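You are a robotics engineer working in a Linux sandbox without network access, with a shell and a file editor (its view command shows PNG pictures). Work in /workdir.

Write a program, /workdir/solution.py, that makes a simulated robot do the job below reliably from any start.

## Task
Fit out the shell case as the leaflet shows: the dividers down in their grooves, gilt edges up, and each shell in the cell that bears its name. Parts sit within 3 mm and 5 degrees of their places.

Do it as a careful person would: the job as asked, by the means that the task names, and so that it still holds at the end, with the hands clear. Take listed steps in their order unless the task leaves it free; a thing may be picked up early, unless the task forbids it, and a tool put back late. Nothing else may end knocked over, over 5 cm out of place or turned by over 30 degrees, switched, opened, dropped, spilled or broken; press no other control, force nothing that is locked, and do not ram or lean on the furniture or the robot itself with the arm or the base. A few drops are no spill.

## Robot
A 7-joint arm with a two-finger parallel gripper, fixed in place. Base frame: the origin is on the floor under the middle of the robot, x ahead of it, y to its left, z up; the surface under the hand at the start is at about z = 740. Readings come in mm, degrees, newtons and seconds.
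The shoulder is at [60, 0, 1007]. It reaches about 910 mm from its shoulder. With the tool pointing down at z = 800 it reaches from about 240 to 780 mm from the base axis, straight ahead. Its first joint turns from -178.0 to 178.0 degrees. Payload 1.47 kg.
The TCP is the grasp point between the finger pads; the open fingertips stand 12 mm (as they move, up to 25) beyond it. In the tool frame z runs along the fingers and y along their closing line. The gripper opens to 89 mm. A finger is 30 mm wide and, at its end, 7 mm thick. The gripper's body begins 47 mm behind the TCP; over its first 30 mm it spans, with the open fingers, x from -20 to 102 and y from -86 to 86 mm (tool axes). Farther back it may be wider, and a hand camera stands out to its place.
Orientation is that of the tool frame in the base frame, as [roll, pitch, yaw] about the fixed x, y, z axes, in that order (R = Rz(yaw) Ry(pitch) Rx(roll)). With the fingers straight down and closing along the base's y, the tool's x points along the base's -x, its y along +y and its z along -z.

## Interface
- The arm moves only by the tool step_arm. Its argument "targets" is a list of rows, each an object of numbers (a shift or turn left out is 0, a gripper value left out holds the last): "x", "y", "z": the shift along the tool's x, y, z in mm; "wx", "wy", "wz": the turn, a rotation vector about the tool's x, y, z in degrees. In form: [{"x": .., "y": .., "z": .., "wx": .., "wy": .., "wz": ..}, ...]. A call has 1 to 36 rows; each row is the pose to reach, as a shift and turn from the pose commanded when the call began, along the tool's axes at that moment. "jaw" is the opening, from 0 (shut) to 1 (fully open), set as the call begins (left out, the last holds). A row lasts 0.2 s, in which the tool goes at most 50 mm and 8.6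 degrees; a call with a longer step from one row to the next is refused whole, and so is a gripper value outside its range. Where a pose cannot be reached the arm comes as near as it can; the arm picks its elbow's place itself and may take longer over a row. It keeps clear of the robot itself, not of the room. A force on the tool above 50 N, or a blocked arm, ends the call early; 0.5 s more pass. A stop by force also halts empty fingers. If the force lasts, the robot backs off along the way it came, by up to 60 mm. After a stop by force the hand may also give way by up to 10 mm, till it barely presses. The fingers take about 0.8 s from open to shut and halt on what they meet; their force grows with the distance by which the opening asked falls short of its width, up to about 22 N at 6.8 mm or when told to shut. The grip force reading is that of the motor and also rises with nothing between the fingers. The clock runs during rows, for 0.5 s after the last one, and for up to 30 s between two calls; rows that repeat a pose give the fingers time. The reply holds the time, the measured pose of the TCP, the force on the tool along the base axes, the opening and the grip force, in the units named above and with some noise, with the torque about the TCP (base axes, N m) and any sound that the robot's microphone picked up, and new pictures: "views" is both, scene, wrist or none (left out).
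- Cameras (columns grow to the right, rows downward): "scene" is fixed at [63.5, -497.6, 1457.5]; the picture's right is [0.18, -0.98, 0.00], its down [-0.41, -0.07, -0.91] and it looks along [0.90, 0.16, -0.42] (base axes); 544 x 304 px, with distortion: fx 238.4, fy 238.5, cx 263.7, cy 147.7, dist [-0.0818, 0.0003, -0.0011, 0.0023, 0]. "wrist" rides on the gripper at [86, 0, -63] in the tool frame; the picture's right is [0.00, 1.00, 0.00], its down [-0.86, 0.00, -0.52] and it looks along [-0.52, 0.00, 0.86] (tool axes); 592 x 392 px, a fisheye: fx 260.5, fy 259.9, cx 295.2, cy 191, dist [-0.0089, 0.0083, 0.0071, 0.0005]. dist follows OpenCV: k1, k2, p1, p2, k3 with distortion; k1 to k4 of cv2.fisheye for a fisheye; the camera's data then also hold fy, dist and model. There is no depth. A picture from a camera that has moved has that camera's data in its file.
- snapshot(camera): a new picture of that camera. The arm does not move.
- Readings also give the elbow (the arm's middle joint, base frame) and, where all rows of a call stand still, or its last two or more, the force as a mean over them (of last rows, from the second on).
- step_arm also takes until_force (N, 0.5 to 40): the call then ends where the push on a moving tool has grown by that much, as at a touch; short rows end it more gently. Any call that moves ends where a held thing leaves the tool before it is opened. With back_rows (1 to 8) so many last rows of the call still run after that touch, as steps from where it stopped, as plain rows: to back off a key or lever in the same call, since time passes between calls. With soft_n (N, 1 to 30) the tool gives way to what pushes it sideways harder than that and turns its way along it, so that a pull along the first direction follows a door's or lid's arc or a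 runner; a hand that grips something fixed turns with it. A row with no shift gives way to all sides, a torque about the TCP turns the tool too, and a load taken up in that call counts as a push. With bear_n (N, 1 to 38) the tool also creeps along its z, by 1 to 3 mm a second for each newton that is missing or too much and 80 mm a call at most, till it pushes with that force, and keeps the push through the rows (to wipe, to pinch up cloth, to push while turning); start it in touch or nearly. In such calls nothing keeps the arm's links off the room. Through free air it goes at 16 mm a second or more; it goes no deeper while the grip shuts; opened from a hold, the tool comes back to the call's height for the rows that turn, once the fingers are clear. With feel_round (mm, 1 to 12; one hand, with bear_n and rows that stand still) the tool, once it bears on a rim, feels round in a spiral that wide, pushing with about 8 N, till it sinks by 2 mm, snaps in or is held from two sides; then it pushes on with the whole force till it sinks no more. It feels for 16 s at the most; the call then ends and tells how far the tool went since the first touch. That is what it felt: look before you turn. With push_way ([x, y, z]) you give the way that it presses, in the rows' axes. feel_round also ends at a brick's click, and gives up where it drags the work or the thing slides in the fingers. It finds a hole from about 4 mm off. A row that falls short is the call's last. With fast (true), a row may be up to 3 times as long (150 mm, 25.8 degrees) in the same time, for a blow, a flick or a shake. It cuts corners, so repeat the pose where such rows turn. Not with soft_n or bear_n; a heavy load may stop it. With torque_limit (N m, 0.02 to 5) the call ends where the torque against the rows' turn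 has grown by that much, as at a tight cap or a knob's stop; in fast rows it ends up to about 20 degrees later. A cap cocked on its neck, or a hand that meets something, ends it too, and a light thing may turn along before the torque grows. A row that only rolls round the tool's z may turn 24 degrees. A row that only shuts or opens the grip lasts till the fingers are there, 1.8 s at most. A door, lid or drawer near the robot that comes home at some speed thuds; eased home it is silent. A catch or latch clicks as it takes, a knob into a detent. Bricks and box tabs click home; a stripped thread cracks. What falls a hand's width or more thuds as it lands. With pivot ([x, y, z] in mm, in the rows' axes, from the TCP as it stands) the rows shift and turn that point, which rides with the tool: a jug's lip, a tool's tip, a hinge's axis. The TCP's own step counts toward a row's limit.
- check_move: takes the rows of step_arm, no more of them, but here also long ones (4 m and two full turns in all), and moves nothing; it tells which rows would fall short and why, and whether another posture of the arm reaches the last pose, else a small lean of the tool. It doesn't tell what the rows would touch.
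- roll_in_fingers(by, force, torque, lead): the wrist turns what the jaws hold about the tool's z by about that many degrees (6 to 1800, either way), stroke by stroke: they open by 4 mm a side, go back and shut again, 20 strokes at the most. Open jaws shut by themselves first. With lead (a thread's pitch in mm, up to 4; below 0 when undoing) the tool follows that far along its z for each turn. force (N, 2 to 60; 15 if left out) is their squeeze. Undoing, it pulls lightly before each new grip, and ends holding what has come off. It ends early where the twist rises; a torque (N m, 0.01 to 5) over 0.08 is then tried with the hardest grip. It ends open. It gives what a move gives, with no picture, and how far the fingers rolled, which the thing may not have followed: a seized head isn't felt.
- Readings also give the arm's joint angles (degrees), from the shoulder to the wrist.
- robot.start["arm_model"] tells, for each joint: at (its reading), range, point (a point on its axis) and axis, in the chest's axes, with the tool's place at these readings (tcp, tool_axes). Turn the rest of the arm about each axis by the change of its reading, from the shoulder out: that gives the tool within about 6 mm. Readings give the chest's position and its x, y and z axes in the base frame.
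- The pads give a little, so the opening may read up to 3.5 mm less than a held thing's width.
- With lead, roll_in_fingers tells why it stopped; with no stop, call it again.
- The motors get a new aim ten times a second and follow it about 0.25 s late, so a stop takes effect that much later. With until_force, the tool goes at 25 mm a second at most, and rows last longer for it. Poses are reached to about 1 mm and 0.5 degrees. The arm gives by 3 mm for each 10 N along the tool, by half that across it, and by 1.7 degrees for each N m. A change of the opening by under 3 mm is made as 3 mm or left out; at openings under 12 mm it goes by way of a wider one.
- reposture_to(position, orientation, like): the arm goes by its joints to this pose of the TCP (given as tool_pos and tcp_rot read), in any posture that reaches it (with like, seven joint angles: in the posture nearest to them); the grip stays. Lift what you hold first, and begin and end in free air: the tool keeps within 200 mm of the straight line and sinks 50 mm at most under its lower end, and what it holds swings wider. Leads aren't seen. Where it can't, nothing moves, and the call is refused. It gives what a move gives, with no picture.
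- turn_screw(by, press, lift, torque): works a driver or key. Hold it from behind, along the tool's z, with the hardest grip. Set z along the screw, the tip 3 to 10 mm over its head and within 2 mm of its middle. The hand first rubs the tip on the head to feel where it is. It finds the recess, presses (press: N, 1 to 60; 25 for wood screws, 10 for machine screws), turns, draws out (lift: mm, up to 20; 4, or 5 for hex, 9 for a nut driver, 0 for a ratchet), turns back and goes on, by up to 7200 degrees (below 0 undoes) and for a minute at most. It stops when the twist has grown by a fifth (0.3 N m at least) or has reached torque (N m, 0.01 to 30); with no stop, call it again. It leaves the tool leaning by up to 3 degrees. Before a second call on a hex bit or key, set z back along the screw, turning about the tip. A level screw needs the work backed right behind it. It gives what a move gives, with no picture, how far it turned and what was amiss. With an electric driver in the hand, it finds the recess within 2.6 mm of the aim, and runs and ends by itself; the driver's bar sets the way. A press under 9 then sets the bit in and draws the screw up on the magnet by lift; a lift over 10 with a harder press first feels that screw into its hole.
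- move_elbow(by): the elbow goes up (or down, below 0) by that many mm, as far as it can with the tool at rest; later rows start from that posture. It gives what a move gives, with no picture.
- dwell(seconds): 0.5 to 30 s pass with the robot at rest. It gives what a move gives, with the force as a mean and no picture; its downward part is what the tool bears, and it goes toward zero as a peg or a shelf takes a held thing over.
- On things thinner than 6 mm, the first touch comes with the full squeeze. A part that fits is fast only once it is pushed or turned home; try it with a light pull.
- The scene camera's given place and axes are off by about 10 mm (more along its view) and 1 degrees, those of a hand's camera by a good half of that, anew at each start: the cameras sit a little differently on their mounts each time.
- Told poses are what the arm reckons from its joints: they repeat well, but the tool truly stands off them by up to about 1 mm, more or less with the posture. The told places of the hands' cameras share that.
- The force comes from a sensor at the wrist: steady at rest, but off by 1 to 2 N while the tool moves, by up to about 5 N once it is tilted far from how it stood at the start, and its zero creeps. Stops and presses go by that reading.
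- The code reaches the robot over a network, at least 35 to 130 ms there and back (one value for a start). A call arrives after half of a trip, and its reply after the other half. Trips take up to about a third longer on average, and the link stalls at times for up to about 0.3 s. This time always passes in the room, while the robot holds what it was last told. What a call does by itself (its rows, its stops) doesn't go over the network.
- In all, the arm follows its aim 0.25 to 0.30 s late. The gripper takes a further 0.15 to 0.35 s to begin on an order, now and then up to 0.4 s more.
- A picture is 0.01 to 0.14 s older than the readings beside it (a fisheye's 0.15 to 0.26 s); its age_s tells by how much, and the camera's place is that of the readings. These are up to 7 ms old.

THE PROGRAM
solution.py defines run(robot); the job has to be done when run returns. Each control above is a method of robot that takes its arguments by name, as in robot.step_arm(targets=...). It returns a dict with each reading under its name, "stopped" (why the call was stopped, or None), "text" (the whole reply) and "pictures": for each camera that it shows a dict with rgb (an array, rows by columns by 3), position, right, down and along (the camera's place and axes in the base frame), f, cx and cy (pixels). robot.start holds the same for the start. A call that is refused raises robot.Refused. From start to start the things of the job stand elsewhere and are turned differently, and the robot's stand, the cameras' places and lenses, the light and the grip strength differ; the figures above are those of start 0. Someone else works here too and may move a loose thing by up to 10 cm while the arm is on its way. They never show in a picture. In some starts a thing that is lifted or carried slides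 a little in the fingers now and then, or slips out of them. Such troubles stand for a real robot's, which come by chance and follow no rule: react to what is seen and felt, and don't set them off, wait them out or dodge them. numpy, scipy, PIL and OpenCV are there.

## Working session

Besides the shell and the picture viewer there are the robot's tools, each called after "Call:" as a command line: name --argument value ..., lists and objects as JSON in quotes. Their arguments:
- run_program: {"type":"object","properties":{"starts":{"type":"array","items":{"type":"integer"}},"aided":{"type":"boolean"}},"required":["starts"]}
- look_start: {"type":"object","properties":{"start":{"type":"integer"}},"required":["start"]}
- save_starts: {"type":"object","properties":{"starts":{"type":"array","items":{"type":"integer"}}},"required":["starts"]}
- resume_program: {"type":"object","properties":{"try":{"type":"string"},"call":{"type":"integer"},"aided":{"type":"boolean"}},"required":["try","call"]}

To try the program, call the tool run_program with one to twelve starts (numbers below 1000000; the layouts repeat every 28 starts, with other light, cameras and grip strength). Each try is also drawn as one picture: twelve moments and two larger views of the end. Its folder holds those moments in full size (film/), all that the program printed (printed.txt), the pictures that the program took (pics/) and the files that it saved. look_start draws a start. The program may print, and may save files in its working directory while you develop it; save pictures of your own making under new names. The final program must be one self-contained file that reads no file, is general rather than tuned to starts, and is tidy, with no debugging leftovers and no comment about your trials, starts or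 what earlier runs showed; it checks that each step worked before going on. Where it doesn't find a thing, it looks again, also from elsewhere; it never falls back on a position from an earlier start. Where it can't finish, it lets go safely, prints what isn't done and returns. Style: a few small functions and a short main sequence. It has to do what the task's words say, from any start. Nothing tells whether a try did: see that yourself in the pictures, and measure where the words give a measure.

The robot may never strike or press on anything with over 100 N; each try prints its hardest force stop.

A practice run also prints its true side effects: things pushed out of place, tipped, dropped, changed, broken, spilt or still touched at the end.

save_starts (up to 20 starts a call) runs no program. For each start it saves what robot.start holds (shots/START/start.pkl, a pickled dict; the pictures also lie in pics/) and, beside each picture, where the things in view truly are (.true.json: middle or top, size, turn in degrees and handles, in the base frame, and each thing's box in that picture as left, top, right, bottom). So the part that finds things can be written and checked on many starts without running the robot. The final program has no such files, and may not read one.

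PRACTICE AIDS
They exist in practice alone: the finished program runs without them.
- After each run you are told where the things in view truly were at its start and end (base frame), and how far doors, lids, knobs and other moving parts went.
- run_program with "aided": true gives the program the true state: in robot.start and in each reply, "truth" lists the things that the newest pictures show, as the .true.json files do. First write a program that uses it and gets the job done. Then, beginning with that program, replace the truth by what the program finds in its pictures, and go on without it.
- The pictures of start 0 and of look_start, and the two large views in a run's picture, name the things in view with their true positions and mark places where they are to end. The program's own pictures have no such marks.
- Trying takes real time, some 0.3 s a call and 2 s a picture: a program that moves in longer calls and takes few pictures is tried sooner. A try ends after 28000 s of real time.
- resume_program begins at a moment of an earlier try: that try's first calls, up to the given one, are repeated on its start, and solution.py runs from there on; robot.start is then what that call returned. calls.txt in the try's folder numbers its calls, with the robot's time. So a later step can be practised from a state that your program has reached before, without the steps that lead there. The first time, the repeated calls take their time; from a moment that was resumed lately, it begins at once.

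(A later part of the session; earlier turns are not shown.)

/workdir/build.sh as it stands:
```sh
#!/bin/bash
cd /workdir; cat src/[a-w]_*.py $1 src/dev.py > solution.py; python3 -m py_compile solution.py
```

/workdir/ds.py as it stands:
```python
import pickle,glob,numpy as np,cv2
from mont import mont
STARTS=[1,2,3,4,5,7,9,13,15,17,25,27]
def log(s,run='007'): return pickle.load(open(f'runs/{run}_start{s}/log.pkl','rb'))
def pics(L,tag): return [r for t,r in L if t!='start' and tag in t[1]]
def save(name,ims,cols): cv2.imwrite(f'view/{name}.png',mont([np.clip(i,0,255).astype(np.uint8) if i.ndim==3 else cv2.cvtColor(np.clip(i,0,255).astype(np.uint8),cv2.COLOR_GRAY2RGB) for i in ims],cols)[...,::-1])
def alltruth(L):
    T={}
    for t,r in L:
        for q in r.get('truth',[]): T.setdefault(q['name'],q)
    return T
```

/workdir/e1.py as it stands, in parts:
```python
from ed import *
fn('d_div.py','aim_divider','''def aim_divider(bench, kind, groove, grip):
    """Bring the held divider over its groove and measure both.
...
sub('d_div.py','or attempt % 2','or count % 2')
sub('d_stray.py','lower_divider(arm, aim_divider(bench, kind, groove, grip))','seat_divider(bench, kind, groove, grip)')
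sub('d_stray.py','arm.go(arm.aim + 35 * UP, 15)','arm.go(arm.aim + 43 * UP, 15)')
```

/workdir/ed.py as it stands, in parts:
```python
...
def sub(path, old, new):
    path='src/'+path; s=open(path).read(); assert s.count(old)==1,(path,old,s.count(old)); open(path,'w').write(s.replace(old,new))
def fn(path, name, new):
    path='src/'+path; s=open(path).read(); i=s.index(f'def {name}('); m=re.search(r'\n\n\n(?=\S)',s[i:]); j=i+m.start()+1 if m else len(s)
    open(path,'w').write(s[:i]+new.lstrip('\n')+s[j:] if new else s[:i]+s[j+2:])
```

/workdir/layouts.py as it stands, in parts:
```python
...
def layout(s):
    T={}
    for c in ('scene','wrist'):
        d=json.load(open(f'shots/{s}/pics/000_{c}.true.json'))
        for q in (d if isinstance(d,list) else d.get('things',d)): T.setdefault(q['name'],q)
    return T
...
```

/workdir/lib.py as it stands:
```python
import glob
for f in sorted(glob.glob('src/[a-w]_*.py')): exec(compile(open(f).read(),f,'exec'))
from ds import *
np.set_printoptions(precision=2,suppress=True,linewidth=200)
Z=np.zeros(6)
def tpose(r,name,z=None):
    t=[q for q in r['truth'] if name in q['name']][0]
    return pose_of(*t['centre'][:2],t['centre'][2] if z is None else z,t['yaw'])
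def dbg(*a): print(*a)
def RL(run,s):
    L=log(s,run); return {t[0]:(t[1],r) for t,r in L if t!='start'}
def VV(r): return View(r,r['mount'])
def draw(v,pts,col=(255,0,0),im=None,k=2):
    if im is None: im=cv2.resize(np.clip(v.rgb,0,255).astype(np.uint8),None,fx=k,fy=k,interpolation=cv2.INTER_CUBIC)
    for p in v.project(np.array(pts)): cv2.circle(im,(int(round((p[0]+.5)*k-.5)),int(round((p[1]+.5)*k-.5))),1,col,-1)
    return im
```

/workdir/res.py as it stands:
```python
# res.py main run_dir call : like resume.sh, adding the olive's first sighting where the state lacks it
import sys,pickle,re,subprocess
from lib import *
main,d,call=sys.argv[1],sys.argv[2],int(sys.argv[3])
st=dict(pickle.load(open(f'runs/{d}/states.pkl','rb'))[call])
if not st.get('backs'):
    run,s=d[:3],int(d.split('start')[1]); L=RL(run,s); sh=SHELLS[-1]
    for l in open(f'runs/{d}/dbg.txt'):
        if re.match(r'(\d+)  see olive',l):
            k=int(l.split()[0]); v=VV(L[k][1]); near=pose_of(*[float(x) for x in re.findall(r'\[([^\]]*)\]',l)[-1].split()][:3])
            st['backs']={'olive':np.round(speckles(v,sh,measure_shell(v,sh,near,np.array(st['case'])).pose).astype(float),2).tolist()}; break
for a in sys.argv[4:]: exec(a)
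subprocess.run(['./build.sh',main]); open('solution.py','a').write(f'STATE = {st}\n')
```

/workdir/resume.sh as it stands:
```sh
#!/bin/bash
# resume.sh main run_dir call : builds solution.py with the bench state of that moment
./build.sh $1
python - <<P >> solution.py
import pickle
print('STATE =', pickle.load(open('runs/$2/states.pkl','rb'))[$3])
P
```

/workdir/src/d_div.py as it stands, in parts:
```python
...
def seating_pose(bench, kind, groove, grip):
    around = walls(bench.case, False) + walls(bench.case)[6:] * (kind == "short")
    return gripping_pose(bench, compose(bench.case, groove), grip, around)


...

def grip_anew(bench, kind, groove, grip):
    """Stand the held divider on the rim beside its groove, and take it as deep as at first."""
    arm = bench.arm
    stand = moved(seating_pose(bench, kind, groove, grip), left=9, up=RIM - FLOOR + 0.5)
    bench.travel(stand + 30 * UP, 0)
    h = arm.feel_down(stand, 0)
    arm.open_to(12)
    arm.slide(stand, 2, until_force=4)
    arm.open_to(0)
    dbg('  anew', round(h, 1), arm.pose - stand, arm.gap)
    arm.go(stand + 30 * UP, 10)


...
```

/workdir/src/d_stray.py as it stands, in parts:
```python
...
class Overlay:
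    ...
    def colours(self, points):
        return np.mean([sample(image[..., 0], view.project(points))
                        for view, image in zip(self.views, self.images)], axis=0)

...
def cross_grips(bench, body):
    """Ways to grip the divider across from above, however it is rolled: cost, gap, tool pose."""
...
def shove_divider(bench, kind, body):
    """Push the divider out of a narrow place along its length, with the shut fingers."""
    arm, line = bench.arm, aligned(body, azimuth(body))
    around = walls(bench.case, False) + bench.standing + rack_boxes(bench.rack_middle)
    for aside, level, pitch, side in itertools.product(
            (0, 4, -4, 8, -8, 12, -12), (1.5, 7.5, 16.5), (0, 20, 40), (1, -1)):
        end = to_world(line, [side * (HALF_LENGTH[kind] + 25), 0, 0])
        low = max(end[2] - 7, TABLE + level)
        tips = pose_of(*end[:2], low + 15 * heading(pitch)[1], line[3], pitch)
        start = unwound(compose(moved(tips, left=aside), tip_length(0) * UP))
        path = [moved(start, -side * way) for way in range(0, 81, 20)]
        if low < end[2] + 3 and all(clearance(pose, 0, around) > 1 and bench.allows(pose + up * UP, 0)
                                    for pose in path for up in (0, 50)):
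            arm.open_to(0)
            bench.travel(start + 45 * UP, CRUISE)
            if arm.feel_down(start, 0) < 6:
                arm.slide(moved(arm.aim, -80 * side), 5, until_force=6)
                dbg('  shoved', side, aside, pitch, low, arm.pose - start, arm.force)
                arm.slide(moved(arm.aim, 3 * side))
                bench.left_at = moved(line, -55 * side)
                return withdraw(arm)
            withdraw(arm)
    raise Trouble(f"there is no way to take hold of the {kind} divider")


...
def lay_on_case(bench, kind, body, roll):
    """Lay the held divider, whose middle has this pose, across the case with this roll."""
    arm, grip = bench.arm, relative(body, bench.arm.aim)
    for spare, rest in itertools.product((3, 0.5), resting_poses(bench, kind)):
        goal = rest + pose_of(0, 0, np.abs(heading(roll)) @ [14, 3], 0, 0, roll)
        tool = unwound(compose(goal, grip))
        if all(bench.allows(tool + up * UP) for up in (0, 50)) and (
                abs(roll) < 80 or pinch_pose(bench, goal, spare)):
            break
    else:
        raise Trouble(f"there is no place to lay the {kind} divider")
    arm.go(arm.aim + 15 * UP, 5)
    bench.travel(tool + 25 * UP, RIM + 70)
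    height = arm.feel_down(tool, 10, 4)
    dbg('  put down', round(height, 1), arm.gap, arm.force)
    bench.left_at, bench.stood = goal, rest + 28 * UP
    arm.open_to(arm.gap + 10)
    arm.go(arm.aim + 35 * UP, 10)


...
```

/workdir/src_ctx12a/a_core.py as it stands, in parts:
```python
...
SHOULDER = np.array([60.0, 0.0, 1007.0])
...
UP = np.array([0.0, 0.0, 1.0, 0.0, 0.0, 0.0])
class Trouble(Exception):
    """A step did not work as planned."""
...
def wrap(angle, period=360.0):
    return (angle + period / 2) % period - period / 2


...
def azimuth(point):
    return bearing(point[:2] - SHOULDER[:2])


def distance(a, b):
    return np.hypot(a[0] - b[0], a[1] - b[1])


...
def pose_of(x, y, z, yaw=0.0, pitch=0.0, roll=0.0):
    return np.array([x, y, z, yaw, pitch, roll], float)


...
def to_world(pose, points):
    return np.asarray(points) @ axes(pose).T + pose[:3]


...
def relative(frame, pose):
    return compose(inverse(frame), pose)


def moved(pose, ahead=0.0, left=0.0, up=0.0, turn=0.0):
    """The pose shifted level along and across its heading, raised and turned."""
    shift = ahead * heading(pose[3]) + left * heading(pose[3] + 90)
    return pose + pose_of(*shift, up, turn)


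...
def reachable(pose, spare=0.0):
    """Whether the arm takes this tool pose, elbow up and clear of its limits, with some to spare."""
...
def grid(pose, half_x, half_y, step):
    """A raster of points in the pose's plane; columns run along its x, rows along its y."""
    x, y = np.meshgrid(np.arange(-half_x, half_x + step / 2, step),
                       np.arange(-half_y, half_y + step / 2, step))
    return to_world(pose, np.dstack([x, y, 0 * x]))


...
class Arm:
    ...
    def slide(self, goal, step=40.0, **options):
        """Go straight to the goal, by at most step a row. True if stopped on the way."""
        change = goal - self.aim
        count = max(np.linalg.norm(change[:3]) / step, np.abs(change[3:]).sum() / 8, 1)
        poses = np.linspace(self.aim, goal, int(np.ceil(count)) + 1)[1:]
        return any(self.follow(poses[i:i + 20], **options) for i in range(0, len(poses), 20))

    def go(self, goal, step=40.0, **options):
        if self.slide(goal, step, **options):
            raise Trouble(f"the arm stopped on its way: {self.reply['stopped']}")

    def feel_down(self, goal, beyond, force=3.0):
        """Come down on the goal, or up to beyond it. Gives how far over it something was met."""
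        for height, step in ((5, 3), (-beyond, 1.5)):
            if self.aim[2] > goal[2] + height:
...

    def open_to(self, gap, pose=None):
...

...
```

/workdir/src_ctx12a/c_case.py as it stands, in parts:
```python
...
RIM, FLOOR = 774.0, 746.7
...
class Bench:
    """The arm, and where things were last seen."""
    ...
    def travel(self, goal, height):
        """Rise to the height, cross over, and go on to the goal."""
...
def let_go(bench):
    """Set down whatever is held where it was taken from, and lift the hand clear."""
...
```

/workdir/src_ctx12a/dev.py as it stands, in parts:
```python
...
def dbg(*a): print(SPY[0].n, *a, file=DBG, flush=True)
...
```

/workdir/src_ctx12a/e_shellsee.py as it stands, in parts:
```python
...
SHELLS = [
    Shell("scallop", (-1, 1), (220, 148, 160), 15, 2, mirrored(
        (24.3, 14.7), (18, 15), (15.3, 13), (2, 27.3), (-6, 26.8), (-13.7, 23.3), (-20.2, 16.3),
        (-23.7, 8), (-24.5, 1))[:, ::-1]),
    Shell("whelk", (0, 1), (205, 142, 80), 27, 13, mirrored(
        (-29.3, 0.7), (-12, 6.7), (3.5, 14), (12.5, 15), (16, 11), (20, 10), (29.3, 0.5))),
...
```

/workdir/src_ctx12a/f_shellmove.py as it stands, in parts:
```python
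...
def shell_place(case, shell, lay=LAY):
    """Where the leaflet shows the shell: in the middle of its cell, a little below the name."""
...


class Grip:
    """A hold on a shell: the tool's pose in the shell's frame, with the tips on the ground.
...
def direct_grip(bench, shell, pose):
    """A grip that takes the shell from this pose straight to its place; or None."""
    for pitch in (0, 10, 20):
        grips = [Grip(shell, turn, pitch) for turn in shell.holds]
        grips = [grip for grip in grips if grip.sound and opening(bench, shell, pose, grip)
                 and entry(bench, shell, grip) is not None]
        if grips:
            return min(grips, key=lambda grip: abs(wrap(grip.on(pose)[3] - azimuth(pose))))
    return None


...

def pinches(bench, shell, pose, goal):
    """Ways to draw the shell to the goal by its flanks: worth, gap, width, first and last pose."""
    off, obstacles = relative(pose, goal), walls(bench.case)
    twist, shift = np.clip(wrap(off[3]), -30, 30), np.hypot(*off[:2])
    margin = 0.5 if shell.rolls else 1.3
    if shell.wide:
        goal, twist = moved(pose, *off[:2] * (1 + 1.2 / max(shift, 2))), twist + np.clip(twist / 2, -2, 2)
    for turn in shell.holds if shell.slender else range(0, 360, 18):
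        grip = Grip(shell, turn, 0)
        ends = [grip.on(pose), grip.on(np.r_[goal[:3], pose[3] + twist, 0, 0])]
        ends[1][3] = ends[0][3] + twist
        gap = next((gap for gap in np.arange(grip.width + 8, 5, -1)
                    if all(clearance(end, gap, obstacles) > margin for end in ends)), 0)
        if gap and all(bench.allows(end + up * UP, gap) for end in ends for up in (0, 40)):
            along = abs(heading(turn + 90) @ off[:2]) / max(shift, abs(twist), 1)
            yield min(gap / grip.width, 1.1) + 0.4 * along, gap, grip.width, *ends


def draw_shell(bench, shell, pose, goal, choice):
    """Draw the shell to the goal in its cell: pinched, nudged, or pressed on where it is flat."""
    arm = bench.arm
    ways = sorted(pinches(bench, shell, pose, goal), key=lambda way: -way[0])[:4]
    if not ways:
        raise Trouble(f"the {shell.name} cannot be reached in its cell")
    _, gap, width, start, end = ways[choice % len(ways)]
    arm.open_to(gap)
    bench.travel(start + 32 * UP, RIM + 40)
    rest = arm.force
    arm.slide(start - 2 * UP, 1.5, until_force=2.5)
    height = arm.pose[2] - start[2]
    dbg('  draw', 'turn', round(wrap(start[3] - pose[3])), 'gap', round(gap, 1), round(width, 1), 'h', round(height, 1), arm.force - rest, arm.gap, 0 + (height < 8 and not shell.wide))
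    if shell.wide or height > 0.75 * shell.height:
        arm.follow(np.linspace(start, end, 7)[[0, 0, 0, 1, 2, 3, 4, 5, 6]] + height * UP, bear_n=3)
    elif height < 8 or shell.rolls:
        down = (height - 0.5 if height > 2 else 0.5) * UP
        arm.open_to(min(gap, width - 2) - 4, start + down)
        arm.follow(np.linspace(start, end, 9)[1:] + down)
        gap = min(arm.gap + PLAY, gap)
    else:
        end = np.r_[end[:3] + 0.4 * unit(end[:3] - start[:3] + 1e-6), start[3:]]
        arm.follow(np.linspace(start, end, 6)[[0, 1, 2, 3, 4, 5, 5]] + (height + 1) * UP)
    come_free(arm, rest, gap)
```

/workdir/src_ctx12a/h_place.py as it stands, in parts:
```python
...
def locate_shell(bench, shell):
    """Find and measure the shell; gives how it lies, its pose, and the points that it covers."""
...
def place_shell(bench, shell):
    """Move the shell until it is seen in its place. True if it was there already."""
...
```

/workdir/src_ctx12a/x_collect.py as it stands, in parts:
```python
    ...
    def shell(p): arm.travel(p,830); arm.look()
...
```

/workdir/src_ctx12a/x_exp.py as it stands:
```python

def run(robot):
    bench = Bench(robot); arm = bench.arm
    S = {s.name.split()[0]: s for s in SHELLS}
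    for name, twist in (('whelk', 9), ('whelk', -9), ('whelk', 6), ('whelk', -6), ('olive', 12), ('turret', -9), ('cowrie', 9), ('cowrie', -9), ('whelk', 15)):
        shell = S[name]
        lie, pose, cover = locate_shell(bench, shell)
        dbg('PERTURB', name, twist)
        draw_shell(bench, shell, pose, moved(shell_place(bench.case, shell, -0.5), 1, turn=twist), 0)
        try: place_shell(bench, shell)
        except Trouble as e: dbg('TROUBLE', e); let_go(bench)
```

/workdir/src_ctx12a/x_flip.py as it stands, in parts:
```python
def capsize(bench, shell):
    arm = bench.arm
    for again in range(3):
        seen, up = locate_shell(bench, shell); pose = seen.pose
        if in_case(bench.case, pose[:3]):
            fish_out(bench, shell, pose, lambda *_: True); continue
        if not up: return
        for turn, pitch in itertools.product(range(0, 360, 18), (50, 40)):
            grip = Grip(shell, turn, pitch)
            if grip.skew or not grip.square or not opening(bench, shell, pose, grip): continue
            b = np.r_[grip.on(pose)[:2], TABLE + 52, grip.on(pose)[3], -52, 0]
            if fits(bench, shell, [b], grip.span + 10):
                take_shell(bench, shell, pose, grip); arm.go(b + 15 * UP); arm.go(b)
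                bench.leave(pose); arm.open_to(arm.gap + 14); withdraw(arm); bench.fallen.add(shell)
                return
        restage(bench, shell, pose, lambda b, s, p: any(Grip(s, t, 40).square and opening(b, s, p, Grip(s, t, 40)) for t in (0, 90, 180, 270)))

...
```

```bash
cd /workdir && python - <<'E'
from lib import *
L=RL('052',339)
ks=sorted(L); print([k for k in ks if 236<k<345])
ims=[]
for k in [k for k in ks if 236<k<270][1:3]+[k for k in ks if 285<k<311][:2]:
    v=VV(L[k][1]); 
    body=np.array([622,264.6,742.9,.5,.3,93.4]) if k<280 else np.array([314.4,91.4,777,19.2,0,90])
    pts=to_world(body,[[x,0,z] for x in np.linspace(-104.5,104.5,40) for z in(-14,14)])
    ims.append(draw(v,pts,k=1))
save('a',ims,2)
E
```

```text
[244, 249, 252, 255, 257, 261, 263, 267, 269, 291, 296, 300, 302, 304, 306, 308, 310, 328, 331, 334, 336, 338, 340, 342, 344]
```

View /workdir/view/a.png

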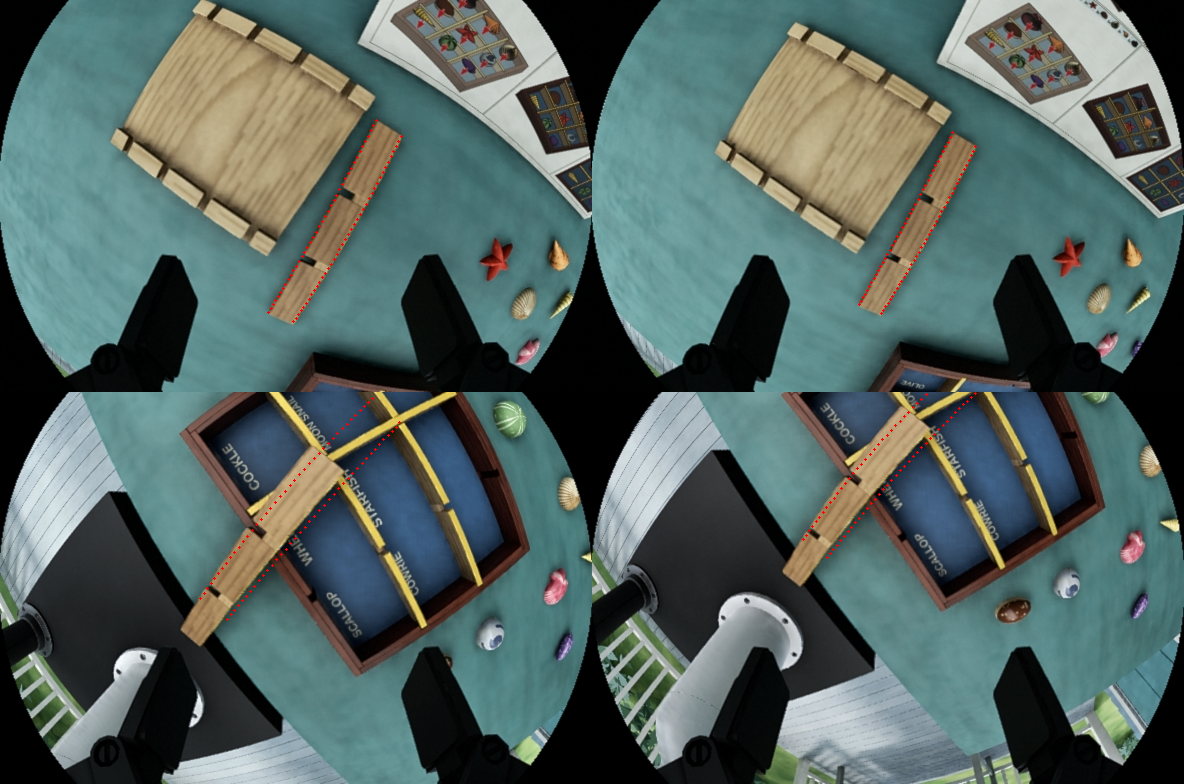

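```bash
cd /workdir && python - <<'E'
from ed import *
fn('d_div.py','grip_anew','''def take_deeper(arm, tool):
    """Let the divider that stands on its edge settle between the fingers, and grip it from there."""
    arm.open_to(12)
    arm.slide(tool, 2, until_force=4)
    arm.open_to(0)


def grip_anew(bench, kind, groove, grip):
    """Stand the held divider on the rim beside its groove, and take it as deep as at first."""
    arm = bench.arm
    stand = moved(seating_pose(bench, kind, groove, grip), left=9, up=RIM - FLOOR + 0.5)
    bench.travel(stand + 30 * UP, 0)
    arm.feel_down(stand, 0)
    dbg('  anew', arm.pose - stand, arm.gap)
    take_deeper(arm, stand)
    arm.go(stand + 30 * UP, 10)
''')
sub('d_stray.py','''    dbg('  put down', round(height, 1), arm.gap, arm.force)
''','''    dbg('  put down', round(height, 1), arm.gap, arm.force)
    if roll == 0:
        take_deeper(arm, tool + UP)
''')
sub('d_stray.py','''    for aside, level, pitch, side in itertools.product(
            (0, 4, -4, 8, -8, 12, -12), (1.5, 7.5, 16.5), (0, 20, 40), (1, -1)):
''','''    sides = sorted((1, -1), key=lambda side: (not any(cross_grips(bench, moved(line, -55 * side))),
                                              abs(distance(moved(line, -55 * side), SHOULDER) - 480)))
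    for side, aside, level, pitch in itertools.product(
            sides, (0, 4, -4, 8, -8, 12, -12), (1.5, 7.5, 16.5), (0, 20, 40)):
''')
E
grep -n "scallop\|TROUBLE\|ROUND" runs/052_start340/dbg.txt | head -60
```

```text
26:266 TROUBLE the divider does not go into its groove
32:340 ROUND
33:344  see scallop [0.55, 0.96, 1.01] [348.7 -35.9 740.  134.2]
34:348  see scallop [0.42, 0.96, 1.01] [348.7 -35.9 740.  134.2]
35:348 LIE scallop upright None
36:357   took scallop turn 90.0 pitch 10 w 54.4 open 64.5 gap 54.4 ground 0.4 [1.6, -0.2, 2.8]
38:359 TROUBLE the arm stopped on its way: stopped in row 17: the held thing left the tool; the commanded pose is now the measured one
39:365  see scallop [0.0, 0.53, 0.41] [627.9 398.2 746.7 186.3]
40:365  back scallop [0.0, 0.58, 0.38] [645.4 338.  746.7 539. ]
41:365  cover scallop 0 0
42:372   spot scallop 0.43 [616.2 317. ]
43:377  see scallop [0.36, 0.22, 0.96] [617.1 312.7 746.7 209.8]
44:377  back scallop [0.34, 0.53, 1.08] [625.8 317.3 746.7 310.2]
45:377  cover scallop 2582 [625.7 322.  758.7]
46:381  see scallop [0.4, 0.94, 0.0] [596.8 308.4 746.7 582. ]
47:381  back scallop [0.4, 0.38, 0.99] [625.2 315.2 746.7 356.7]
48:381  cover scallop 2595 [624.8 321.1 758.7]
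49:381 LIE scallop askew None
50:392   snatch scallop tips 4 short 0.3 gap 69 least 21 got 50.4 True [0.2 0.  0.8]
51:405  see scallop [0.51, 0.98, 1.0] [400.6 343.  740.  289. ]
52:405 LIE scallop upright None
53:414   took scallop turn 90.0 pitch 10 w 54.4 open 64.5 gap 54.4 ground 0.4 [0.0, -0.5, 3.3]
55:427  see scallop [0.43, 0.95, 1.0] [666.  384.1 746.7 270.9]
56:427 LIE scallop upright None
57:427 OFF scallop [-0.6  2.9] 2.5
58:427 TROUBLE the scallop cannot be reached in its cell
135:718 ROUND
136:725  see scallop [0.42, 0.95, 1.01] [665.7 383.8 746.7 630.5]
137:725 LIE scallop upright None
138:725 OFF scallop [-0.   3.1] 2.3
139:725 TROUBLE the scallop cannot be reached in its cell
140:733  see scallop [0.41, 0.95, 1.01] [665.9 383.9 746.7 270.5]
141:733 LIE scallop upright None
142:733 OFF scallop [-0.1  3.1] 2.3
143:733 TROUBLE the scallop cannot be reached in its cell
```

```bash
cd /workdir && python - <<'E'
from ed import *
sub('f_shellmove.py','def pinches(bench, shell, pose, goal):','def pinches(bench, shell, pose, goal, pitch):')
sub('f_shellmove.py','''        grip = Grip(shell, turn, 0)
        ends = [''','''        grip = Grip(shell, turn, pitch)
        ends = [''')
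sub('f_shellmove.py','''    ways = sorted(pinches(bench, shell, pose, goal), key=lambda way: -way[0])[:4]
    if not ways:
        raise Trouble(f"the {shell.name} cannot be reached in its cell")
''','''    for pitch in (0, 10, 20):
        ways = sorted(pinches(bench, shell, pose, goal, pitch), key=lambda way: -way[0])[:4]
        if ways:
            break
    else:
        raise Trouble(f"the {shell.name} cannot be reached in its cell")
''')
E
cat layouts.py | head -30; cat src/x_rec.py src/x_exp.py src/x_one.py
```

```text
import json,numpy as np
def layout(s):
    T={}
    for c in ('scene','wrist'):
        d=json.load(open(f'shots/{s}/pics/000_{c}.true.json'))
        for q in (d if isinstance(d,list) else d.get('things',d)): T.setdefault(q['name'],q)
    return T
if __name__=='__main__':
    for s in range(28):
        T=layout(s); print(s,[(n,T[n].get('centre',T[n].get('middle'))[:2],T[n].get('yaw')) for n in ('shell case','divider block','shell case leaflet') if n in T])

def run(robot):
    global PEEKING
    bench = Bench(robot); arm = bench.arm
    PEEKING = True
    find_case(bench)
    todo = [s for s in SHELLS if s in bench.fallen]
    for s in todo:
        t = truth(arm, s.name)
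        if t: bench.shells[s] = pose_of(t['centre'][0] + 8, t['centre'][1] - 25, TABLE); s.top = t['centre'][2]
    todo.sort(key=lambda s: -getattr(s, 'top', 0))
    for shell in todo:
        tries = 0
        try:
            for step in range(7):
                lie, pose, cover = locate_shell(bench, shell)
                t = truth(arm, shell.name); dbg('LIE', shell.name, lie, t and (t['tilt'], t['centre']), 'off', to_local(bench.case, pose[:3])[:2] - cell_middle(bench.case, pose[:3]))
                if not in_case(bench.case, pose[:3]): dbg('OUT', shell.name, step); break
                try: fish_out(bench, shell, lie, cover, tries)
                except Trouble as e: dbg('TROUBLE', e); let_go(bench)
                tries += 1
        except Trouble as e:
            dbg('TROUBLE', e); let_go(bench)


def run(robot):
    bench = Bench(robot); arm = bench.arm
    kind, groove = GROOVES[bench.index]
    grip = relative(aligned(bench.stood, bench.taken_at[3]), bench.taken_at)
    grip = min(divider_grips(), key=lambda g: np.abs(g - grip).sum())
    seat_divider(bench, kind, groove, grip)
    arm.open_to(14); withdraw(arm); find_case(bench)
    print(pressed_home(bench, kind, groove))


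def attempt(bench, step, *arguments, tries=3):
    for left in reversed(range(tries)):
        try:
            return step(bench, *arguments)
        except (Trouble, bench.arm.robot.Refused) as trouble:
            dbg('TROUBLE', trouble)
            let_go(bench)
            if not left:
                raise Trouble(trouble) from None

def run(robot):
    bench = Bench(robot); arm = bench.arm
    try:
        attempt(bench, fit_divider, bench.index, tries=4); print('SEATED')
    except Trouble as e: print('FAILED', e)
```

```bash
cd /workdir && cat > src/x_shell.py <<'E'


def attempt(bench, step, *arguments, tries=3):
    for left in reversed(range(tries)):
        try:
            return step(bench, *arguments)
        except (Trouble, bench.arm.robot.Refused) as trouble:
            dbg('TROUBLE', trouble)
            let_go(bench)
            if not left:
                raise Trouble(trouble) from None

def run(robot):
    bench = Bench(robot); arm = bench.arm
    for name in bench.todo:
        shell = next(s for s in SHELLS if s.name.startswith(name))
        try:
            print(name, attempt(bench, place_shell, shell, tries=2))
        except Trouble as e: print('FAILED', e)
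E
python res.py src/x_shell.py 052_start340 718 "st['todo']=('scallop',)"
python - <<'E'
from lib import *
from layouts import layout
for s in range(28):
    T=layout(s); q=T['shell case']; c=pose_of(*q.get('centre',q.get('middle'))[:2],RIM,q['yaw'])
    bad=[]
    for i in (-1,0,1):
        for j in (-1,0,1):
            p=to_world(c,[81*i,69*j,0]); t=pose_of(*p[:2],770,azimuth(p))
            if not (reachable(t) and reachable(t+50*UP)): bad.append((i,j,round(distance(p,SHOULDER))))
    print(s,c[:4],bad)
E
```

```text
0 [447. 204. 774.  93.] []
1 [568. 157. 774. 173.] []
2 [ 625.  142.  774. -170.] []
3 [388.  73. 774.  94.] []
4 [596. 304. 774. -92.] [(-1, 1, 718)]
5 [ 495.  272.  774. -180.] []
6 [596. 209. 774. -89.] []
7 [605.   0. 774. -90.] []
8 [430. 340. 774. -90.] []
9 [541. 297. 774. -97.] []
10 [555. 250. 774. -90.] []
11 [552. 139. 774. -89.] []
12 [ 516.  120.  774. -101.] []
13 [463. 261. 774. 180.] []
14 [546. 155. 774. -94.] []
15 [567.  -1. 774. -84.] []
16 [605. 150. 774. -90.] []
17 [560. 146. 774. -88.] []
18 [549. 257. 774. -92.] []
19 [555. 200. 774. -90.] []
20 [575. 300. 774. -97.] []
21 [547. 320. 774. 175.] []
22 [ 474.   49.  774. -175.] []
23 [608. 139. 774. -88.] []
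24 [603. 222. 774.   2.] []
25 [509. 200. 774. -89.] []
26 [557. 244. 774.  90.] []
27 [629.   5. 774. -89.] []
```

Call:
resume_program --try "052_start340" --call 718

```text
start 340: the program ran to its end; ended at 1281 s after 57 calls; force stops 0; side effects: none; picture: runs/057_start340/film.png
truly, at the start (base frame, mm): shell case middle [596.0, 304.0, 757.0], turned -92.0 degrees; long divider middle [602.0, 646.0, 760.0], turned -32.0 degrees; long divider middle [577.0, 605.0, 760.0], turned -32.0 degrees; short divider middle [552.0, 564.0, 760.0], turned -32.0 degrees; short divider middle [527.0, 523.0, 760.0], turned -32.0 degrees; small scallop shell middle [349.0, -36.0, 747.0], turned 134.0 degrees; small whelk shell middle [540.0, 136.0, 753.0], turned 171.0 degrees; small cockle shell middle [761.0, 15.0, 750.0], turned -138.0 degrees; small cowrie shell middle [364.0, 79.0, 750.0], turned -135.0 degrees; small red starfish middle [718.0, 116.0, 747.0], turned -45.0 degrees; small moon snail shell middle [496.0, 72.0, 750.0], turned -105.0 degrees; small turret shell middle [679.0, -57.0, 749.0], turned 173.0 degrees; small urchin shell middle [580.0, 65.0, 751.0], turned 79.0 degrees; small olive shell middle [428.0, 213.0, 750.0], turned 91.0 degrees
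truly, at the end (base frame, mm): shell case middle [595.0, 304.0, 757.0], turned -92.0 degrees; long divider middle [629.0, 303.0, 760.0], turned 88.0 degrees; long divider middle [560.0, 305.0, 760.0], turned 88.0 degrees; short divider middle [594.0, 264.0, 760.0], turned -2.0 degrees; short divider middle [597.0, 345.0, 760.0], turned -2.0 degrees; small scallop shell middle [664.0, 382.0, 753.0], turned -89.0 degrees; small whelk shell middle [661.0, 301.0, 759.0], turned -91.0 degrees; small cockle shell middle [658.0, 221.0, 756.0], turned -91.0 degrees; small cowrie shell middle [364.0, 79.0, 750.0], turned -135.0 degrees; small red starfish middle [592.0, 305.0, 753.0], turned -92.0 degrees; small moon snail shell middle [589.0, 223.0, 756.0], turned -92.0 degrees; small turret shell middle [524.0, 384.0, 755.0], turned -92.0 degrees; small urchin shell middle [523.0, 307.0, 757.0], turned -92.0 degrees; small olive shell middle [520.0, 228.0, 756.0], turned -92.0 degrees; divider block middle [570.0, 582.0, 747.0], turned -31.0 degrees; shell case leaflet middle [892.0, 308.0, 873.0], turned -91.0 degrees
scallop False
```

```bash
cd /workdir && cat runs/057_start340/dbg.txt | head -30; grep -n "cowrie\|TROUBLE\|ROUND" runs/052_start340/dbg.txt | head -60; cat runs/052_start340/printed.txt
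```

```text
7  see scallop [0.0, 0.32, 0.83] [696.6 383.8 746.7 497.5]
7  back scallop [0.0, 0.21, 0.82] [681.1 385.5 746.7 524.6]
7  cover scallop 0 0
14   spot scallop 0.05 [610.  65.]
14   spot scallop 0.05 [610.  65.]
32   spot scallop 0.66 [358. -34.]
35  see scallop [0.48, 0.96, 1.01] [348.8 -36.1 740.  494.3]
35 LIE scallop upright None
44   took scallop turn 90.0 pitch 10 w 54.4 open 64.5 gap 54.4 ground 0.1 [0.2, -0.1, 3.0]
50   laid drop 18.7 met 0.6 [0.3, -0.2, -0.1] 54.4
57  see scallop [0.42, 0.92, 1.01] [664.  383.2 746.7 270.9]
57 LIE scallop upright None
57 OFF scallop [0.3 1.6] 2.6
26:266 TROUBLE the divider does not go into its groove
32:340 ROUND
38:359 TROUBLE the arm stopped on its way: stopped in row 17: the held thing left the tool; the commanded pose is now the measured one
58:427 TROUBLE the scallop cannot be reached in its cell
59:435  see cowrie [0.41, 1.0, 0.98] [364.1  79.6 740.  225.4]
60:435 LIE cowrie upright None
61:442   took cowrie turn 180.0 pitch 0 w 30.4 open 40.6 gap 31.9 ground -0.0 [0.5, 0.5, 2.5]
63:457  see cowrie [0.27, 0.94, 0.96] [597.5 385.6 746.7 268.9]
64:457 LIE cowrie upright None
65:457 OFF cowrie [0.2 3.5] 0.5
69:471  see cowrie [0.24, 0.95, 0.95] [593.8 385.2 746.7 269.3]
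70:471 LIE cowrie upright None
71:471 OFF cowrie [ 0.4 -0.1] 0.9
135:718 ROUND
139:725 TROUBLE the scallop cannot be reached in its cell
143:733 TROUBLE the scallop cannot be reached in its cell
144:739  see cowrie [0.23, 0.98, 0.95] [593.6 385.4 746.7 268.7]
145:739 LIE cowrie upright None
146:739 OFF cowrie [ 1.  -0.1] 0.5
Not done: the scallop is not in its place (the scallop cannot be reached in its cell)
```

```bash
cd /workdir && cat > src/x_exp.py <<'E'


def run(robot):
    bench = Bench(robot); arm = bench.arm
    shell = SHELLS[0]
    for off in ((0, 3, 0), (0, 0, 0), (-3, 0, 4), (0, 0, 0), (3, -2, 0), (0, 0, 0)):
        lie, pose, cover = locate_shell(bench, shell)
        place = shell_place(bench.case, shell)
        dbg('OFF', relative(place, pose)[:2], round(wrap(pose[3] - place[3]), 1), 'to', off)
        draw_shell(bench, shell, pose, moved(place, off[0], off[1], 0, off[2]), 0)
    print(place_shell(bench, shell))
E
python res.py src/x_exp.py 057_start340 57; cat runs/057_start340/calls.txt | tail -3
```

```text
773 1278.6 s step_arm
774 1279.5 s step_arm
775 1280.6 s step_arm
```

Call:
resume_program --try "057_start340" --call 775

```text
start 340: the program ran to its end; ended at 1442 s after 89 calls; force stops 0; side effects: none; picture: runs/058_start340/film.png
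truly, at the start (base frame, mm): shell case middle [596.0, 304.0, 757.0], turned -92.0 degrees; long divider middle [602.0, 646.0, 760.0], turned -32.0 degrees; long divider middle [577.0, 605.0, 760.0], turned -32.0 degrees; short divider middle [552.0, 564.0, 760.0], turned -32.0 degrees; short divider middle [527.0, 523.0, 760.0], turned -32.0 degrees; small scallop shell middle [349.0, -36.0, 747.0], turned 134.0 degrees; small whelk shell middle [540.0, 136.0, 753.0], turned 171.0 degrees; small cockle shell middle [761.0, 15.0, 750.0], turned -138.0 degrees; small cowrie shell middle [364.0, 79.0, 750.0], turned -135.0 degrees; small red starfish middle [718.0, 116.0, 747.0], turned -45.0 degrees; small moon snail shell middle [496.0, 72.0, 750.0], turned -105.0 degrees; small turret shell middle [679.0, -57.0, 749.0], turned 173.0 degrees; small urchin shell middle [580.0, 65.0, 751.0], turned 79.0 degrees; small olive shell middle [428.0, 213.0, 750.0], turned 91.0 degrees
truly, at the end (base frame, mm): shell case middle [595.0, 304.0, 757.0], turned -92.0 degrees; long divider middle [629.0, 303.0, 760.0], turned 88.0 degrees; long divider middle [560.0, 305.0, 760.0], turned 88.0 degrees; short divider middle [594.0, 264.0, 760.0], turned -2.0 degrees; short divider middle [597.0, 345.0, 760.0], turned -2.0 degrees; small scallop shell middle [661.0, 383.0, 753.0], turned -89.0 degrees; small whelk shell middle [661.0, 301.0, 759.0], turned -91.0 degrees; small cockle shell middle [658.0, 221.0, 756.0], turned -91.0 degrees; small cowrie shell middle [364.0, 79.0, 750.0], turned -135.0 degrees; small red starfish middle [592.0, 305.0, 753.0], turned -92.0 degrees; small moon snail shell middle [589.0, 224.0, 756.0], turned -92.0 degrees; small turret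 shell middle [524.0, 384.0, 755.0], turned -92.0 degrees; small urchin shell middle [523.0, 307.0, 757.0], turned -92.0 degrees; small olive shell middle [520.0, 228.0, 756.0], turned -92.0 degrees; divider block middle [570.0, 582.0, 747.0], turned -31.0 degrees; shell case leaflet middle [892.0, 308.0, 873.0], turned -91.0 degrees
True
```

```bash
cd /workdir && cat runs/058_start340/dbg.txt | grep -v "see\|LIE"
```

```text
7 OFF [0.3 1.5] 2.6 to (0, 3, 0)
11   draw turn 90 gap 42.4 54.4 h 8.2 [ 0.1 -0.3  0.3] 42.0 0
19 OFF [-0.8  2.7] 2.1 to (0, 0, 0)
23   draw turn 72 gap 37.7 53.7 h 9.2 [-0.3  0.1 -0.1] 38.0 0
25   unload 1.1 1.0
32 OFF [2.3 0.9] 2.7 to (-3, 0, 4)
36   draw turn 90 gap 32.4 54.4 h 12.1 [ 0.1 -0.2  0.6] 32.3 0
38   unload -1.6 1.0
39   unload -1.4 1.2
46 OFF [-3.4  0.6] 3.7 to (0, 0, 0)
50   draw turn 72 gap 35.7 53.7 h 10.4 [ 0.1 -0.2  0. ] 35.3 0
52   unload 1.0 0.9
53   unload 1.4 1.1
60 OFF [2.4 0.9] 3.2 to (3, -2, 0)
64   draw turn -108 gap 35.7 53.7 h 11.5 [-0.1  0.   0.6] 35.9 0
74 OFF [ 5.4 -1.2] 3.8 to (0, 0, 0)
78   draw turn 90 gap 32.4 54.4 h 14.1 [-0.2 -0.3  0.3] 31.9 0
80   unload -1.6 1.1
81   unload -1.0 0.7
82   unload -1.0 0.5
89 OFF scallop [-0.2 -1.2] 2.9
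```

```bash
cd /workdir && grep -n "turret\|TROUBLE\|ROUND\|LOST" runs/052_start333/dbg.txt | head -60; python - <<'E'
from lib import *
import re
L=RL('052',333)
ims=[]
for l in open('runs/052_start333/dbg.txt'):
    if re.match(r'(\d+)  see turret',l):
        k=int(l.split()[0]); v=VV(L[k][1]); p=[float(x) for x in re.findall(r'\[([^\]]*)\]',l)[-1].split()]
        pose=pose_of(*p)
        ims.append(np.clip(v.colours(grid(pose+9*UP,45,30,0.25)),0,255).astype(np.uint8)[::-1])
save('a',ims,3)
E
```

```text
14:232 ROUND
15:236  see turret [0.6, 1.0, 0.99] [ 849.5 -127.9  740.   651. ]
16:240  see turret [0.64, 0.99, 1.0] [ 849.4 -128.3  740.   651.1]
17:240 LIE turret upright None
18:254   took turret turn 18.0 pitch 30 w 17.4 open 43.5 gap 14.8 ground 1.2 [0.1, 0.4, -0.4]
19:267  see turret [0.67, 1.0, 0.98] [ 648.4 -102.9  740.   305.2]
20:267 LIE turret upright None
21:274   took turret turn 0.0 pitch 0 w 17.4 open 30.4 gap 16.8 ground 1.0 [0.2, 0.2, 0.1]
23:288  see turret [0.59, 1.0, 0.98] [433.5 279.2 746.7 270.2]
24:288 LIE turret upright None
25:288 OFF turret [ 0.3 -1. ] -0.6
29:310 LOST 517.1 place_shell>restage>take_shell [833.3  26.  795.9  29.6  19.7   0.2] gap 21.3
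30:310 TROUBLE the arm stopped on its way: stopped in row 4: the held thing left the tool; the commanded pose is now the measured one
129:685 ROUND
130:693  see turret [0.61, 1.0, 0.98] [433.1 279.3 746.7 270.1]
131:693 LIE turret upright None
132:693 OFF turret [ 0.6 -1. ] -0.5
141:713 LOST 1178.0 draw_shell>come_free>withdraw [571.3 281.  791.3  -1.1  -0.1   0.1] gap 42.8
150:736 LOST 1221.6 draw_shell>come_free>open_to [576.3 278.2 781.1 -37.3  -0.   -0.2] gap 40.9
156:749 LOST 1248.1 place_shell>draw_shell>come_free [575.  278.9 778.9 142.6  -0.1   0. ] gap 39.5
180:812 ROUND
181:817  see turret [0.67, 0.61, 0.98] [449.7 271.7 746.7 607.5]
182:823  see turret [0.55, 0.64, 0.98] [449.7 271.2 746.7 248.7]
183:823 LIE turret upright None
184:823 OFF turret [ 7.7 14.6] -21.6
186:836  see turret [0.6, 0.64, 0.96] [444.4 273.1 746.7 256.1]
187:836 LIE turret upright None
188:836 OFF turret [5.7 9.4] -14.3
190:850  see turret [0.56, 0.71, 0.96] [433.  278.1 746.7 272. ]
191:856  see turret [0.6, 0.71, 0.96] [432.9 278.4 746.7 271.5]
192:856 LIE turret upright None
193:856 OFF turret [ 0.6 -1.7] 1.1
220:925 ROUND
221:930  see turret [0.61, 0.72, 0.96] [432.9 278.2 746.7 271.3]
222:930 LIE turret upright None
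223:930 OFF turret [ 0.7 -1.6] 0.9
```

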